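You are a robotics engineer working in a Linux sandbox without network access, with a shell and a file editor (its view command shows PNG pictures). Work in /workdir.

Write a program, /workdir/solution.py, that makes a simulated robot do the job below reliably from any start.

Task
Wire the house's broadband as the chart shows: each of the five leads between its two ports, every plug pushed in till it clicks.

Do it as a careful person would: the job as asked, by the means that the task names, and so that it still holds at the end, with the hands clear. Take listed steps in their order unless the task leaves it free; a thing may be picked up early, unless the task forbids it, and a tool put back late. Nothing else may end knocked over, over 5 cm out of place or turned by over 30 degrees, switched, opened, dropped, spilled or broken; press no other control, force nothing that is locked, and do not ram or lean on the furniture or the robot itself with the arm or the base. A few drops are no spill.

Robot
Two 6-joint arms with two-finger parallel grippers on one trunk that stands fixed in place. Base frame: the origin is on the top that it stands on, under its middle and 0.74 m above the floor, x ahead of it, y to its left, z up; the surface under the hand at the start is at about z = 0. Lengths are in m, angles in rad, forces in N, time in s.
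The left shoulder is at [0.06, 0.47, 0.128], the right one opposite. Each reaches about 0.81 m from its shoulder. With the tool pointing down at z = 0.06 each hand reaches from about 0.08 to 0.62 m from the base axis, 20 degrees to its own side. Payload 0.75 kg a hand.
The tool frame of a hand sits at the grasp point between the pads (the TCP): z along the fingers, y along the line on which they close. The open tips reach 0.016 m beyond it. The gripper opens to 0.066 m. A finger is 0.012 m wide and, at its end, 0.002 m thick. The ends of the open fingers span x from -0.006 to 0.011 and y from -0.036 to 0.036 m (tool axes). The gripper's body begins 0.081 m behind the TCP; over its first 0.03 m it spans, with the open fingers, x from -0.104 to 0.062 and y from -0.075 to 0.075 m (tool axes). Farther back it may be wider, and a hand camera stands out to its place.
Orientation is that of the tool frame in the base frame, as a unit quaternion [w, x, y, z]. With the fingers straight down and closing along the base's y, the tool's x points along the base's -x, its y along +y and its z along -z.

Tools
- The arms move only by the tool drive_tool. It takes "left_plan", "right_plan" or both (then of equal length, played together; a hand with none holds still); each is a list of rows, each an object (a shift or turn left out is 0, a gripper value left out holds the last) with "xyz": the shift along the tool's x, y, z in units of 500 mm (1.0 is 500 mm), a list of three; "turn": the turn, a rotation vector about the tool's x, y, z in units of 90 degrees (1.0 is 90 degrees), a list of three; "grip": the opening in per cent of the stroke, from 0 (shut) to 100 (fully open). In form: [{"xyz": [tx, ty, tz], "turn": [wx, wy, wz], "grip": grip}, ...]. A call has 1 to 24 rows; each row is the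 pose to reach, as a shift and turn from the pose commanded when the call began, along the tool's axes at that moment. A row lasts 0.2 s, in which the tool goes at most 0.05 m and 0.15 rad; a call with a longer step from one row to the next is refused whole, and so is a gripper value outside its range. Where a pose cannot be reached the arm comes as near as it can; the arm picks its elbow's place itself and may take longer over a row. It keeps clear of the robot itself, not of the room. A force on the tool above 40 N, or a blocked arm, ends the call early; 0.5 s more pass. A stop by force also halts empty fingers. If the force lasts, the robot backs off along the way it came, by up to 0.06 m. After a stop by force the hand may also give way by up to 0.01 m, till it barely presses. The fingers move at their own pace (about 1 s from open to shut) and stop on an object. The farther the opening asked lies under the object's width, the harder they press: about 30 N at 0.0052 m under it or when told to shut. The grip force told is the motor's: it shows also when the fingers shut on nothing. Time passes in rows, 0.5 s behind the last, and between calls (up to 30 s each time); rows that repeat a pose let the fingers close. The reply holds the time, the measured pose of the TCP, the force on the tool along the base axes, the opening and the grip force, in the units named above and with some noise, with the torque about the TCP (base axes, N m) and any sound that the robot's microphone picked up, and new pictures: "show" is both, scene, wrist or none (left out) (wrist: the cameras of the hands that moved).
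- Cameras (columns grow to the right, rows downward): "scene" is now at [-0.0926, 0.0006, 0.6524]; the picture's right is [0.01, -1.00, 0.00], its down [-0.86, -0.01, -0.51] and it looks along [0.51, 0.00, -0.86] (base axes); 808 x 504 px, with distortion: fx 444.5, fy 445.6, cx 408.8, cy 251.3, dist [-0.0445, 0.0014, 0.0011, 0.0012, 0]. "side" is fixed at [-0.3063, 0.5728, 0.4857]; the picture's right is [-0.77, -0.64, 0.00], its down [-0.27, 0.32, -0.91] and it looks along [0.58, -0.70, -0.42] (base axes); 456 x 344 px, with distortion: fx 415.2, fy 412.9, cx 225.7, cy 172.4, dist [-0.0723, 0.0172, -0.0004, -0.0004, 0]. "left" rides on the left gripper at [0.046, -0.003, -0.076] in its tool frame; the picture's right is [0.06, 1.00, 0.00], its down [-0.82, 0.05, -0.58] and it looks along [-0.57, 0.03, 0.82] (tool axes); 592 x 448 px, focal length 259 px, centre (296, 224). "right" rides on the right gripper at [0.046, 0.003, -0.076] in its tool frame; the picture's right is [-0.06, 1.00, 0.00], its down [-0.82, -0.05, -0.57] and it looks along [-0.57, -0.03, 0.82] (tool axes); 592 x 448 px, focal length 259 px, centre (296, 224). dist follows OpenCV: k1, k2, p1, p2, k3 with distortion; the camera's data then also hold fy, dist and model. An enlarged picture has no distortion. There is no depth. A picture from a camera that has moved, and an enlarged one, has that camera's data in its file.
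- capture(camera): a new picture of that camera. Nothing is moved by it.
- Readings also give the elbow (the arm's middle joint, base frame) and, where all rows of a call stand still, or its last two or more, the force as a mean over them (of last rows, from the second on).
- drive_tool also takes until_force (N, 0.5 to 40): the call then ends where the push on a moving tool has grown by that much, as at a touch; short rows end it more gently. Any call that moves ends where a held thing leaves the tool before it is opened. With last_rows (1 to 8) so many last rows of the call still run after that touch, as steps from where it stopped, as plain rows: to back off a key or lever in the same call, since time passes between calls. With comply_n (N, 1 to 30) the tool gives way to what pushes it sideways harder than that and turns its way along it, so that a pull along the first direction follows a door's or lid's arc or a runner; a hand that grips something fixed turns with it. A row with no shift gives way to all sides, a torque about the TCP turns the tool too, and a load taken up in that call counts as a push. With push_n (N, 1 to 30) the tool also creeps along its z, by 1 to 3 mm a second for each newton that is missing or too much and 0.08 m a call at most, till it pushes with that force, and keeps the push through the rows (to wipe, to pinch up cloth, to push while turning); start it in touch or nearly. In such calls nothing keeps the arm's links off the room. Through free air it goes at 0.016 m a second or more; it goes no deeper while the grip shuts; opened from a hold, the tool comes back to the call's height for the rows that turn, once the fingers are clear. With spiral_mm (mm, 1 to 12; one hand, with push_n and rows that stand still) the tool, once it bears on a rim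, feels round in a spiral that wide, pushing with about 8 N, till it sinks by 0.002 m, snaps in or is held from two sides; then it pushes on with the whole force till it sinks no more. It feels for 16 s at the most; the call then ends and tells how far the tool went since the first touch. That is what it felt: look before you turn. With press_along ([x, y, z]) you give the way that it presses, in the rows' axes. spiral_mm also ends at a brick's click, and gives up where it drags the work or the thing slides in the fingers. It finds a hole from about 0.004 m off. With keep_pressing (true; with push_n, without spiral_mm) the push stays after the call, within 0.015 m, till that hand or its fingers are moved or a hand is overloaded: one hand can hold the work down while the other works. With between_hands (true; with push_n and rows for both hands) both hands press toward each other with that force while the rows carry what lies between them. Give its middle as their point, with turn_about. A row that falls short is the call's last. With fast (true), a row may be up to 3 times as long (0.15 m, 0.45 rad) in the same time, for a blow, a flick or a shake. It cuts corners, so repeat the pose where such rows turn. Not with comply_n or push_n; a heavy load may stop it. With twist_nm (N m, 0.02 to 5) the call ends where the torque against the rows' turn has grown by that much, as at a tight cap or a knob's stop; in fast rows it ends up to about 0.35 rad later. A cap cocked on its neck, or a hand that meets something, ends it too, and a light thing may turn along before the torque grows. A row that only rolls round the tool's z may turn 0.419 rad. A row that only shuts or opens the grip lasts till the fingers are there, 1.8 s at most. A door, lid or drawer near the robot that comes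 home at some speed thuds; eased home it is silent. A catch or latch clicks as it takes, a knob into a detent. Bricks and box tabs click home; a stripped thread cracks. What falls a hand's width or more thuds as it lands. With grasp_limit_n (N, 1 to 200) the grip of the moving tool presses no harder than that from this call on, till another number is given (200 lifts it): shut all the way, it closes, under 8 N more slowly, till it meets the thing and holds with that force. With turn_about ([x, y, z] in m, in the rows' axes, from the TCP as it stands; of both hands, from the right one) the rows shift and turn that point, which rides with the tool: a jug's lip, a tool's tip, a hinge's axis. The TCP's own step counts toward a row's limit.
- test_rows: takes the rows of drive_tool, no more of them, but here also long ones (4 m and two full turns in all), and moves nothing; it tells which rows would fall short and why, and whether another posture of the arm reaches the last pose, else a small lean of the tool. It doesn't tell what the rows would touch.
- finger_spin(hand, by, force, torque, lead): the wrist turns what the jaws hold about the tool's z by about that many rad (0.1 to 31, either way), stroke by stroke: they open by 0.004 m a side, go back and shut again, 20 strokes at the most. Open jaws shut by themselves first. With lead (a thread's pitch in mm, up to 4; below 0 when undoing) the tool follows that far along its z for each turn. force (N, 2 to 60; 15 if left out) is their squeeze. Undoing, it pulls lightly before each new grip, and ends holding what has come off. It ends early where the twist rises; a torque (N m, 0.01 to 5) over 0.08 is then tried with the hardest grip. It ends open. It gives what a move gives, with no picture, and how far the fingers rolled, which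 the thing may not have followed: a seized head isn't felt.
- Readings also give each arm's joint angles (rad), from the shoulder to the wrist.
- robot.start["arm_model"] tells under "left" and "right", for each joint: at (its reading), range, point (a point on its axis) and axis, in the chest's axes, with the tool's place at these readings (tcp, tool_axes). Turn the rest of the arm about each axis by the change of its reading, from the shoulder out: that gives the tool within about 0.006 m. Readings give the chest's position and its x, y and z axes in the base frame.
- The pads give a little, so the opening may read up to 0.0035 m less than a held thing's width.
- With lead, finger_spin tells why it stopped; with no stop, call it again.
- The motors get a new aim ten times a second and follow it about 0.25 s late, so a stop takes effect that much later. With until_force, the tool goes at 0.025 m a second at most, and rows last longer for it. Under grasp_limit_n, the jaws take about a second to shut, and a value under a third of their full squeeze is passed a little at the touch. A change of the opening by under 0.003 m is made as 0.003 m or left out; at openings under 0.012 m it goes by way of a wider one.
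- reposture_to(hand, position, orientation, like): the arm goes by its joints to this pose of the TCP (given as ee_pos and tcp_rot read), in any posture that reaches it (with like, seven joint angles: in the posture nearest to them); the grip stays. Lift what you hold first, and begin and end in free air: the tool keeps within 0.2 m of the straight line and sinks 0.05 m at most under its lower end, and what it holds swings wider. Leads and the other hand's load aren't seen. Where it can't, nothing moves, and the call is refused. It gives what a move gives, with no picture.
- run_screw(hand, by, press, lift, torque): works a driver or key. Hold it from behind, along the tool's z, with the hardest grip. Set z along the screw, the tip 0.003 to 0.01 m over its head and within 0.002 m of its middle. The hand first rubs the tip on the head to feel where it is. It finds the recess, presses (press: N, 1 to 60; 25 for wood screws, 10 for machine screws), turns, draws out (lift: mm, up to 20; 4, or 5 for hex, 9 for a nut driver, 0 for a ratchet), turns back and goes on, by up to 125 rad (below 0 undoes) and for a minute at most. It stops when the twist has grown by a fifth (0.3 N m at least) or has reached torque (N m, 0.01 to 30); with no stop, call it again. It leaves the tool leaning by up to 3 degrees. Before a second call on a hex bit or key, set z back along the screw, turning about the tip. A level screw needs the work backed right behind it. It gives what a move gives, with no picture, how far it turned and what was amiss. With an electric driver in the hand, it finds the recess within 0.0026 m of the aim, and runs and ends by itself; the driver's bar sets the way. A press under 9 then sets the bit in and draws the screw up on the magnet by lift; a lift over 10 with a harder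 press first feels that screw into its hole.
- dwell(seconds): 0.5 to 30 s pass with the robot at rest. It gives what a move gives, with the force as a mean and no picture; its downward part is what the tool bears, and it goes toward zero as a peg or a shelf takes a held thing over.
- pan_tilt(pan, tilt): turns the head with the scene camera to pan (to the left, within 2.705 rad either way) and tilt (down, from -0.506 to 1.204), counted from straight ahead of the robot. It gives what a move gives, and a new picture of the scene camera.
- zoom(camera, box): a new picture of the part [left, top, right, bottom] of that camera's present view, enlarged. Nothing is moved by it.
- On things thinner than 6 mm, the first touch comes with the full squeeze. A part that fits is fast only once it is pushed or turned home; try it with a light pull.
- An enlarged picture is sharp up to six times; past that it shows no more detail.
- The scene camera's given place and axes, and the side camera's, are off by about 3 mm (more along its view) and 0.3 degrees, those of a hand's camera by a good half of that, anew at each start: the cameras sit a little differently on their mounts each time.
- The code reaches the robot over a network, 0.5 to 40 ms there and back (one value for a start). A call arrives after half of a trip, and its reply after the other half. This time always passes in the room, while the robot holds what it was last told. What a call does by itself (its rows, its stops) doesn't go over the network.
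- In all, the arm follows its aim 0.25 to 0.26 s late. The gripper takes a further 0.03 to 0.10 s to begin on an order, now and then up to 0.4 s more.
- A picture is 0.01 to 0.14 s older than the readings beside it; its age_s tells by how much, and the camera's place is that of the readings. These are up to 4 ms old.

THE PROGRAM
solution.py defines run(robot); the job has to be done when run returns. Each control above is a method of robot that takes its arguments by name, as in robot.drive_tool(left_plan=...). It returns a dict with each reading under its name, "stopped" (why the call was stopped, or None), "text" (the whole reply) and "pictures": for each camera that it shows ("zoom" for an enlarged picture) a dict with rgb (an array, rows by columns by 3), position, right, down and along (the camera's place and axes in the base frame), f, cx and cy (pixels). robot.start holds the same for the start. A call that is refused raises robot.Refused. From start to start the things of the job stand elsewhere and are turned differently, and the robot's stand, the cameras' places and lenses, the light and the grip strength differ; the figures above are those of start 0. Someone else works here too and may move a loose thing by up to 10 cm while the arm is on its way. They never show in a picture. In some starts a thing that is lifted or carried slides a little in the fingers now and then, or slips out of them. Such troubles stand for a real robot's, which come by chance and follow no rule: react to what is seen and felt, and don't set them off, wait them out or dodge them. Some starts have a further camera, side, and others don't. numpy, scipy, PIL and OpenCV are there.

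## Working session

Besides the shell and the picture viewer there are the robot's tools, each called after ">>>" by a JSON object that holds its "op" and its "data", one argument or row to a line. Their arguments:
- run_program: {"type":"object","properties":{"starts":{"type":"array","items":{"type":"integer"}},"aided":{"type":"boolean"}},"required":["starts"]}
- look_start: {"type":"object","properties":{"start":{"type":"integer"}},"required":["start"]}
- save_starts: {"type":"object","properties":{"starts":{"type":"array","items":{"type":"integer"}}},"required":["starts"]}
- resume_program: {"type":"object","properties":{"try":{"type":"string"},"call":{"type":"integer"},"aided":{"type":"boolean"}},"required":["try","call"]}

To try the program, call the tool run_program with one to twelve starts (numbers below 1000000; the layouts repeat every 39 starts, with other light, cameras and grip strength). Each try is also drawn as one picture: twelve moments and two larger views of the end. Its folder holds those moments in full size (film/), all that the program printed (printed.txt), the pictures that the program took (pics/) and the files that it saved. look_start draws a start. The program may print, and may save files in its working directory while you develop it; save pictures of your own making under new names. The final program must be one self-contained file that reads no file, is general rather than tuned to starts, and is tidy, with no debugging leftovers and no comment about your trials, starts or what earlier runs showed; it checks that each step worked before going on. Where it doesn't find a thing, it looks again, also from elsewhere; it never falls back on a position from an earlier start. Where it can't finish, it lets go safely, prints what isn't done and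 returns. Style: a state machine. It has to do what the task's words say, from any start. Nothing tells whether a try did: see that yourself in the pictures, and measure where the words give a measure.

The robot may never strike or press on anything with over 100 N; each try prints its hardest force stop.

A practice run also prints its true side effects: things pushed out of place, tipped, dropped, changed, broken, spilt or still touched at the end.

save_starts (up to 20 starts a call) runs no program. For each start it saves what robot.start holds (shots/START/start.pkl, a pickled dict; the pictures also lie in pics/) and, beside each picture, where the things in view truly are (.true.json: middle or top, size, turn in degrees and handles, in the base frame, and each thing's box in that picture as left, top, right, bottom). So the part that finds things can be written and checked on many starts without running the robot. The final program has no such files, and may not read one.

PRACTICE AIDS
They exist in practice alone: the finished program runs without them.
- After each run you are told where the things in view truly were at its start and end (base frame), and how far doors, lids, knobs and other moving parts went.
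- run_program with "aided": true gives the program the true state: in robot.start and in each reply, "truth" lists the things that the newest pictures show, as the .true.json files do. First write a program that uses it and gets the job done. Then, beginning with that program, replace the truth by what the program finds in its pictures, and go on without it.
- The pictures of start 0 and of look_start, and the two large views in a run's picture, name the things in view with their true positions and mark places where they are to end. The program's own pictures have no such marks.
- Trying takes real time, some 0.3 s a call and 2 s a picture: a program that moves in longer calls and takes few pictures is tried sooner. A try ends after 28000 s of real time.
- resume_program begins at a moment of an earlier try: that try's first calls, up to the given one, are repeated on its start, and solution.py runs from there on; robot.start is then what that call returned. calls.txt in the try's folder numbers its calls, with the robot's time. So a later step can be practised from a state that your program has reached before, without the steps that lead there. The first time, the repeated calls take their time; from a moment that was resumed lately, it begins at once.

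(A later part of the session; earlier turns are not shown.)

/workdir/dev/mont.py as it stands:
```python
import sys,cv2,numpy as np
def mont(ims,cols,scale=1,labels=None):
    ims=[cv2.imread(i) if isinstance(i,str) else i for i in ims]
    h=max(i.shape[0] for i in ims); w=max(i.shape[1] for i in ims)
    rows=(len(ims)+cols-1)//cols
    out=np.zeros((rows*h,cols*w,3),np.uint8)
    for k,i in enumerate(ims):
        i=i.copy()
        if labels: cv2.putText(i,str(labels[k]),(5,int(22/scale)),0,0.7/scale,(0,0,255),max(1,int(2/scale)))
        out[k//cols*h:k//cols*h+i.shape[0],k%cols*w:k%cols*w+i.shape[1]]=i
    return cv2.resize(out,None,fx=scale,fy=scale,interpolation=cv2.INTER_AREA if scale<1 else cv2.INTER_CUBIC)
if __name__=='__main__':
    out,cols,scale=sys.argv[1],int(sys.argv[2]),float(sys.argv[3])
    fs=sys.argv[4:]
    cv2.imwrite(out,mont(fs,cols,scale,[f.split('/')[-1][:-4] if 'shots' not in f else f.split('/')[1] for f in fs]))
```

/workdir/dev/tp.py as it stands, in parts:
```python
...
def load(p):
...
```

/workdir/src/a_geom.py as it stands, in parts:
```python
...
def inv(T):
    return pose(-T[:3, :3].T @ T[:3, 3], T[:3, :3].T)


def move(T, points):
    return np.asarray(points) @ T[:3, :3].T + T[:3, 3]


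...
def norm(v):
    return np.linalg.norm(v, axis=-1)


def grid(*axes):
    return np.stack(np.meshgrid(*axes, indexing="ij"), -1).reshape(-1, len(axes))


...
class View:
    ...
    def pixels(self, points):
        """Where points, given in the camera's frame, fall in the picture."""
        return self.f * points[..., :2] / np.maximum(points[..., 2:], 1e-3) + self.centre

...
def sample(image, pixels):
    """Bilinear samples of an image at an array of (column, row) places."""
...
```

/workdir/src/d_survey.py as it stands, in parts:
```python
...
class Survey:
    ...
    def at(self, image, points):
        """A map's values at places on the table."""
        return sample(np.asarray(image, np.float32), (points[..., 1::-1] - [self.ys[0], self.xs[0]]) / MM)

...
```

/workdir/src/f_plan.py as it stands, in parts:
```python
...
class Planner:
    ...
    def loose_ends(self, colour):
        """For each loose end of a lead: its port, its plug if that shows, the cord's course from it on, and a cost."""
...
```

View /workdir/dev/v/m.png

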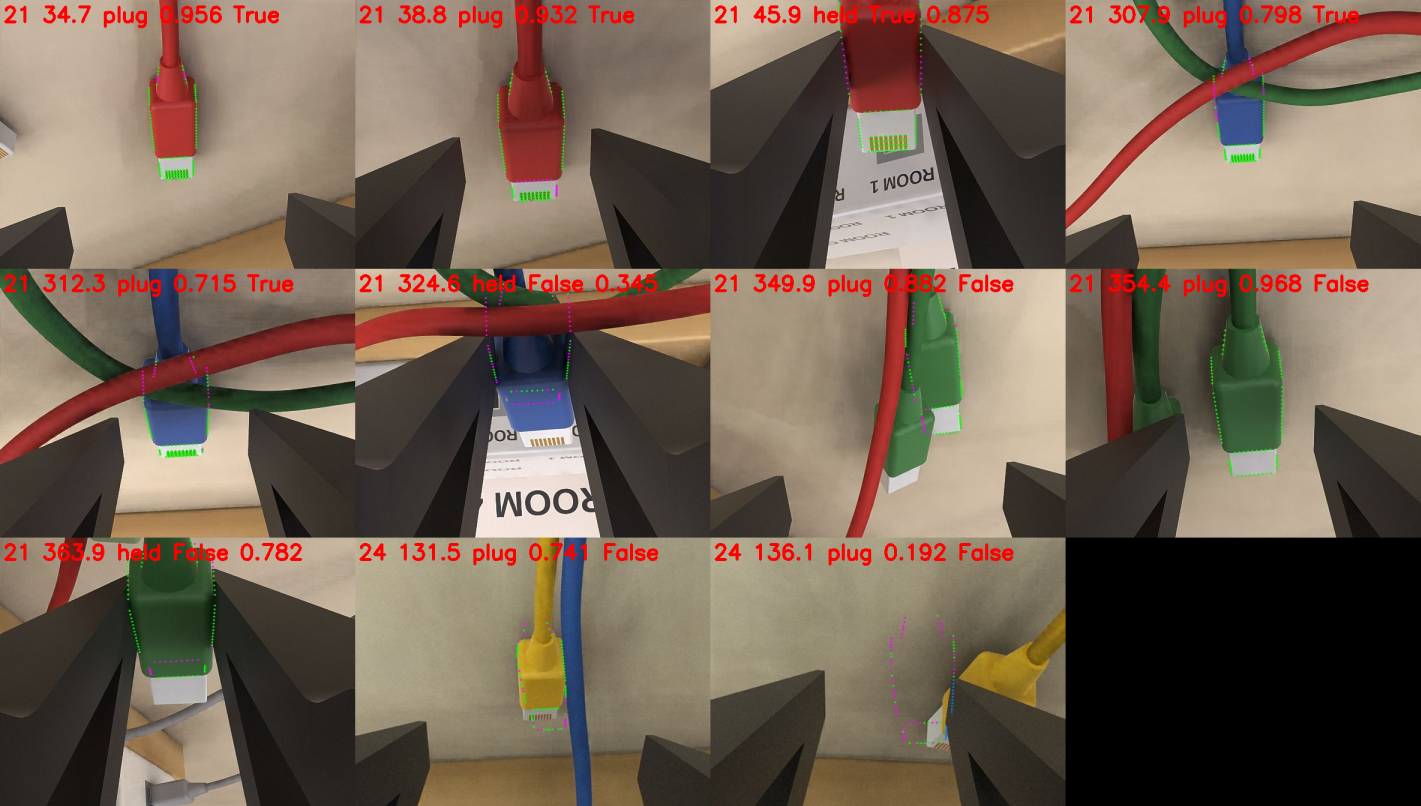

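```bash
cd /workdir && cat > dev/tl.py <<'EOF'
from tp import *
from mont import mont
seen={};ims=[];labs=[]
for run in sorted(glob.glob('/workdir/runs/0[4-9]*_start*')):
    for p in sorted(glob.glob(run+'/s00*.pkl')):
        if 'views' in pickle.load(open(p,'rb')): seen[int(run.split('start')[1])]=p;break
for n,p in sorted(seen.items()):
    try: P,S=load(p)
    except Exception as e: print(n,'x');continue
    C={}
    for c in P.chart:
        cs=[course for _,_,course,_ in P.loose_ends(c)]
        C[c]=[np.linspace(k[:-1],k[1:],5,endpoint=False,axis=1).reshape(-1,2) for k in cs]
    o=[]
    for a,b in itertools.combinations(P.chart,2):
        f=lambda a,b:np.mean([(S.at(S.maps[b],k)-S.at(S.maps[a],k)).clip(0).sum() for k in C[a]])
        d=min(norm(k[:,None]-m[::2]).min() for k in C[a] for m in C[b])
        if d<0.007 or f(a,b)+f(b,a)>0: o.append('%s/%s %.1f, %s/%s %.1f d%.0f'%(b,a,f(a,b),a,b,f(b,a),d*1000))
    print(n,[len(k)//5 for c in C for k in C[c]],'; '.join(o))
    if o: ims.append(cv2.imread(p[:-4]+'_survey.jpg')[40:,110:-40]);labs.append(n)
cv2.imwrite('/workdir/dev/v/m.png',mont(ims,3,.61,labs))
EOF
cd dev && python3 tl.py
```

```text
Traceback (most recent call last):
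  File "/workdir/dev/tl.py", line 12, in <module>
    cs=[course for _,_,course,_ in P.loose_ends(c)]
                                   ~~~~~~~~~~~~^^^
  File "/workdir/src/f_plan.py", line 98, in loose_ends
    ports, plugs = self.chart[colour], self.loose_plugs(colour)
                                       ~~~~~~~~~~~~~~~~^^^^^^^^
  File "/workdir/src/f_plan.py", line 68, in loose_plugs
    plugs = [plug.T for plug in self.table.plugs[colour] if plug.score > (0.7 if colour == "grey" else 0.6)]
                                ^^^^^^^^^^^^^^^^
AttributeError: 'NoneType' object has no attribute 'plugs'
```

View /workdir/dev/v/m.png

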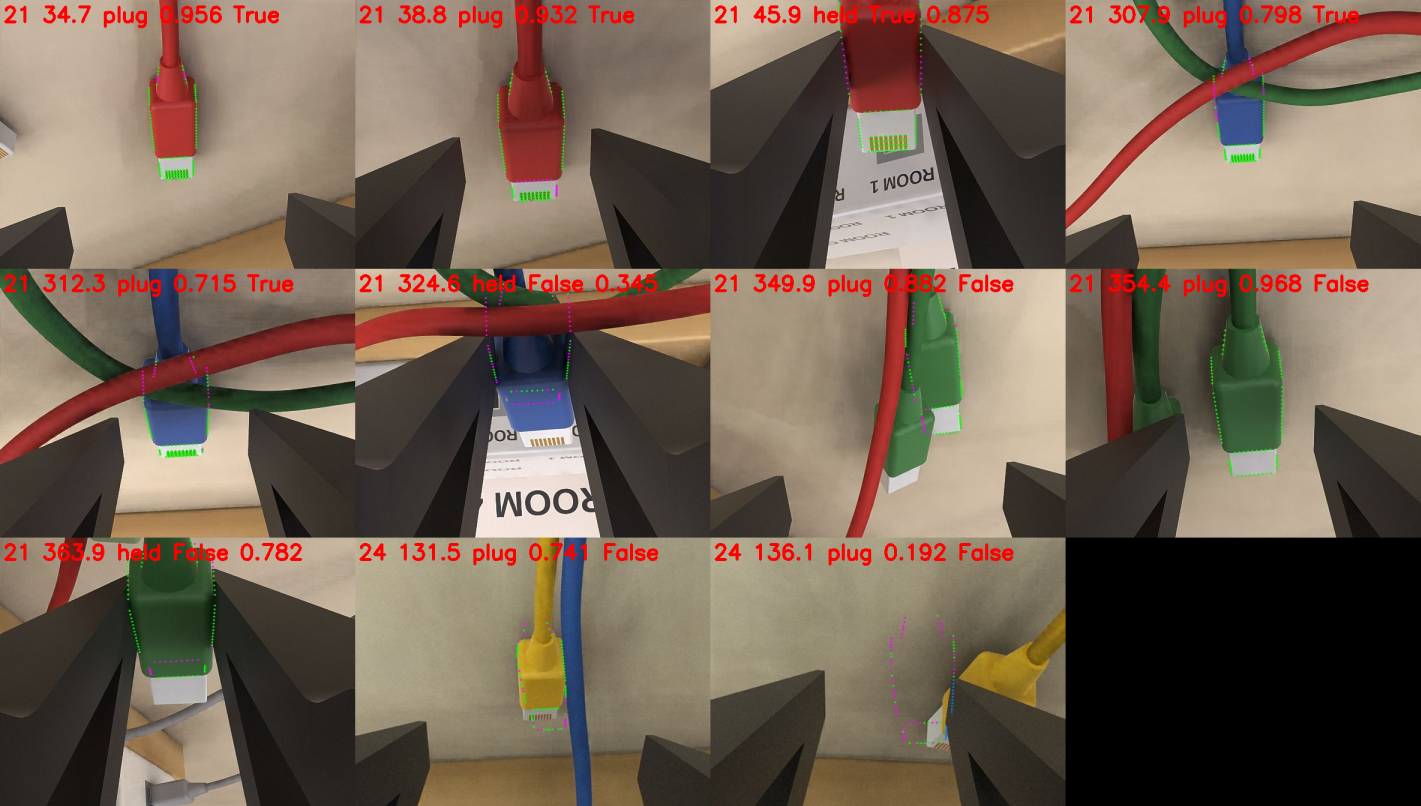

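```bash
cd /workdir/dev && sed -i 's/^    C={}/    C={};P.table=S/' tl.py && python3 tl.py
```

```text
1 [90, 90, 90, 90, 90, 90, 90, 90, 90, 90] red/blue 0.0, blue/red 4.2 d0
3 [90, 90, 90, 90, 90, 90, 90, 90, 90, 90] red/blue 4.0, blue/red 0.0 d0
4 [90, 90, 88, 90, 90, 90, 90, 90, 90, 90] blue/grey 0.0, grey/blue 16.2 d191; red/grey 0.0, grey/red 0.5 d189; red/blue 5.6, blue/red 0.0 d0
5 [90, 90, 90, 90, 90, 90, 90, 90, 90, 90] green/grey 0.0, grey/green 3.5 d1; red/blue 8.4, blue/red 0.0 d0
6 [90, 90, 90, 90, 90, 90, 90, 90, 90, 90] red/blue 0.0, blue/red 0.0 d5
7 [90, 90, 90, 90, 90, 90, 90, 90, 90, 90] yellow/blue 6.7, blue/yellow 3.3 d0; red/blue 0.0, blue/red 0.0 d6
8 [90, 90, 90, 90, 90, 90, 90, 90, 90, 90] green/grey 4.3, grey/green 6.6 d0; red/blue 3.3, blue/red 0.0 d0
9 [90, 90, 90, 90, 90, 90, 90, 90, 90, 90] green/grey 0.0, grey/green 3.3 d1
10 [90, 90, 90, 90, 90, 90, 90, 90, 90, 90] red/blue 0.0, blue/red 3.2 d0
11 [90, 90, 90, 90, 90, 90, 90, 90, 90, 90] red/blue 0.0, blue/red 2.8 d0
12 [90, 90, 90, 90, 90, 90, 90, 90, 90, 90] 
13 [90, 90, 90, 90, 90, 90, 90, 90, 90, 90] green/grey 13.6, grey/green 0.0 d0
14 [90, 90, 90, 90, 90, 90, 90, 90, 90, 90] green/grey 2.3, grey/green 0.2 d1; red/blue 0.0, blue/red 2.5 d0; red/green 0.0, green/red 0.0 d4
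15 [90, 90, 90, 90, 90, 90, 90, 90, 90, 90] red/blue 0.0, blue/red 5.6 d1; red/green 11.1, green/red 0.0 d0
16 [90, 90, 90, 90, 90, 90, 90, 90, 90, 90] 
17 [90, 90, 90, 90, 90, 90, 90, 90, 90, 90] 
18 [90, 90, 90, 90, 90, 90, 90, 90, 90, 90] green/grey 4.8, grey/green 2.6 d0; red/blue 0.0, blue/red 0.0 d5
19 [90, 90, 90, 90, 90, 90, 90, 90, 90, 90] 
20 [90, 90, 90, 90, 90, 90, 90, 90, 90, 90] 
21 [90, 90, 90, 90, 90, 90, 90, 90, 90, 90] red/green 8.4, green/red 4.5 d0
22 [90, 90, 90, 90, 90, 90, 90, 90, 90, 90] blue/grey 0.0, grey/blue 0.2 d377; yellow/blue 0.0, blue/yellow 5.1 d0; red/yellow 1.1, yellow/red 5.2 d0
23 [90, 90, 90, 90, 90, 90, 90, 90, 90, 90] 
24 [90, 90, 90, 90, 90, 90, 40, 90, 90, 90] yellow/blue 1.4, blue/yellow 0.0 d1; red/green 0.0, green/red 3.4 d1
25 [90, 90, 90, 90, 90, 90, 90, 90, 90, 90] yellow/blue 0.0, blue/yellow 0.0 d4
26 [90, 90, 90, 90, 90, 90, 90, 90, 90, 90] yellow/blue 2.4, blue/yellow 4.2 d0
```

```bash
cd /workdir/dev && cat > tl2.py <<'EOF'
from tp import *
from mont import mont
seen={};ims=[];labs=[]
for run in sorted(glob.glob('/workdir/runs/0[4-9]*_start*')):
    for p in sorted(glob.glob(run+'/s00*.pkl')):
        if 'views' in pickle.load(open(p,'rb')): seen[int(run.split('start')[1])]=p;break
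for n,a,b in ((7,'blue','yellow'),(8,'green','grey'),(18,'green','grey'),(21,'red','green'),(22,'red','yellow'),(24,'yellow','blue'),(26,'yellow','blue'),(15,'red','green')):
    P,S=load(seen[n]);P.table=S
    A,B=([course for _,_,course,_ in P.loose_ends(c)][0] for c in (a,b))
    m=A[norm(A[:,None]-B).min(1)<0.006].mean(0)
    pl=grid(m[0]-np.arange(-.075,.075,.0004),m[1]-np.arange(-.075,.075,.0004),[.003]).reshape(375,375,3)
    v=S.tones[int(m[1]>0)].view
    ims.append(sample(v.rgb,v.pixels(move(inv(v.T),pl)))[...,::-1].astype(np.uint8));labs.append(n)
cv2.imwrite('/workdir/dev/v/m.png',mont(ims,4,1,labs))
EOF
python3 tl2.py
```

```text
/workdir/dev/tl2.py:10: RuntimeWarning: Mean of empty slice.
  m=A[norm(A[:,None]-B).min(1)<0.006].mean(0)
numpy/_core/_methods.py:136: RuntimeWarning: invalid value encountered in divide
  ret = um.true_divide(
```

View /workdir/dev/v/m.png

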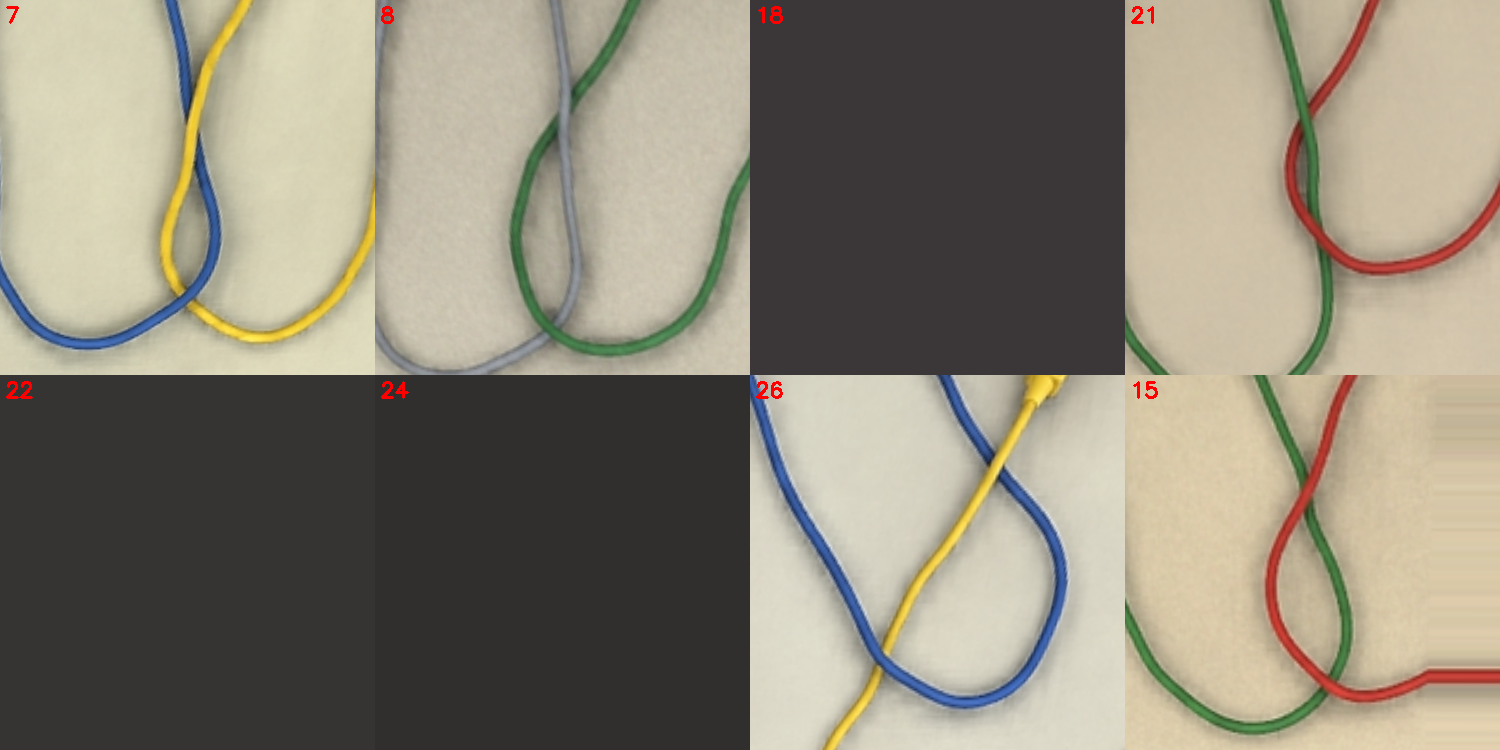

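```bash
cd /workdir && python3 - <<'EOF'
import glob,re,collections
C=collections.Counter();W=collections.defaultdict(list)
for f in glob.glob('runs/04[69]*/log.txt')+glob.glob('runs/050*/log.txt'):
    for part in open(f).read().split(' step ')[1:]:
        p=re.findall(r' plug ([\d.]+) (\w+)',part);h=re.findall(r' held (\w+) ([\d.]+)',part);w=re.findall(r' width ([\d.e-]+)',part)
        hv=re.findall(r' plug ([\d.]+) (\w+)',part.split('state descend')[0])
        if p: C[(max(hv)[1],p[-1][1] if len(p)>len(hv) else '-',h[0][0] if h else '-')]+=1
        if w: W['cord' if not p else h[0][0] if h else 'lay'].append(round(float(w[0])*1000,1))
print(C)
for k,v in W.items(): print(k,sorted(collections.Counter(v).items()))
EOF
```

```text
Counter({('True', 'True', 'True'): 189, ('True', 'True', '-'): 20, ('False', 'False', 'False'): 16, ('False', 'False', '-'): 15, ('False', '-', '-'): 8, ('True', 'False', '-'): 3, ('True', 'False', 'True'): 2, ('True', 'True', 'False'): 2})
True [(12.7, 9), (12.8, 54), (12.9, 82), (13.0, 45), (13.2, 1)]
cord [(0.0, 9), (2.0, 1), (2.4, 2), (2.6, 5), (2.7, 3), (2.9, 15), (3.0, 5), (3.1, 5), (3.2, 6), (3.3, 1), (3.4, 1), (3.5, 5), (3.6, 3), (4.8, 1), (5.5, 2)]
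lay [(0.0, 4), (11.3, 1), (12.8, 5), (12.9, 2), (13.0, 4)]
False [(11.3, 1), (12.8, 11), (13.0, 3), (13.1, 1), (13.2, 1), (13.6, 1)]
```

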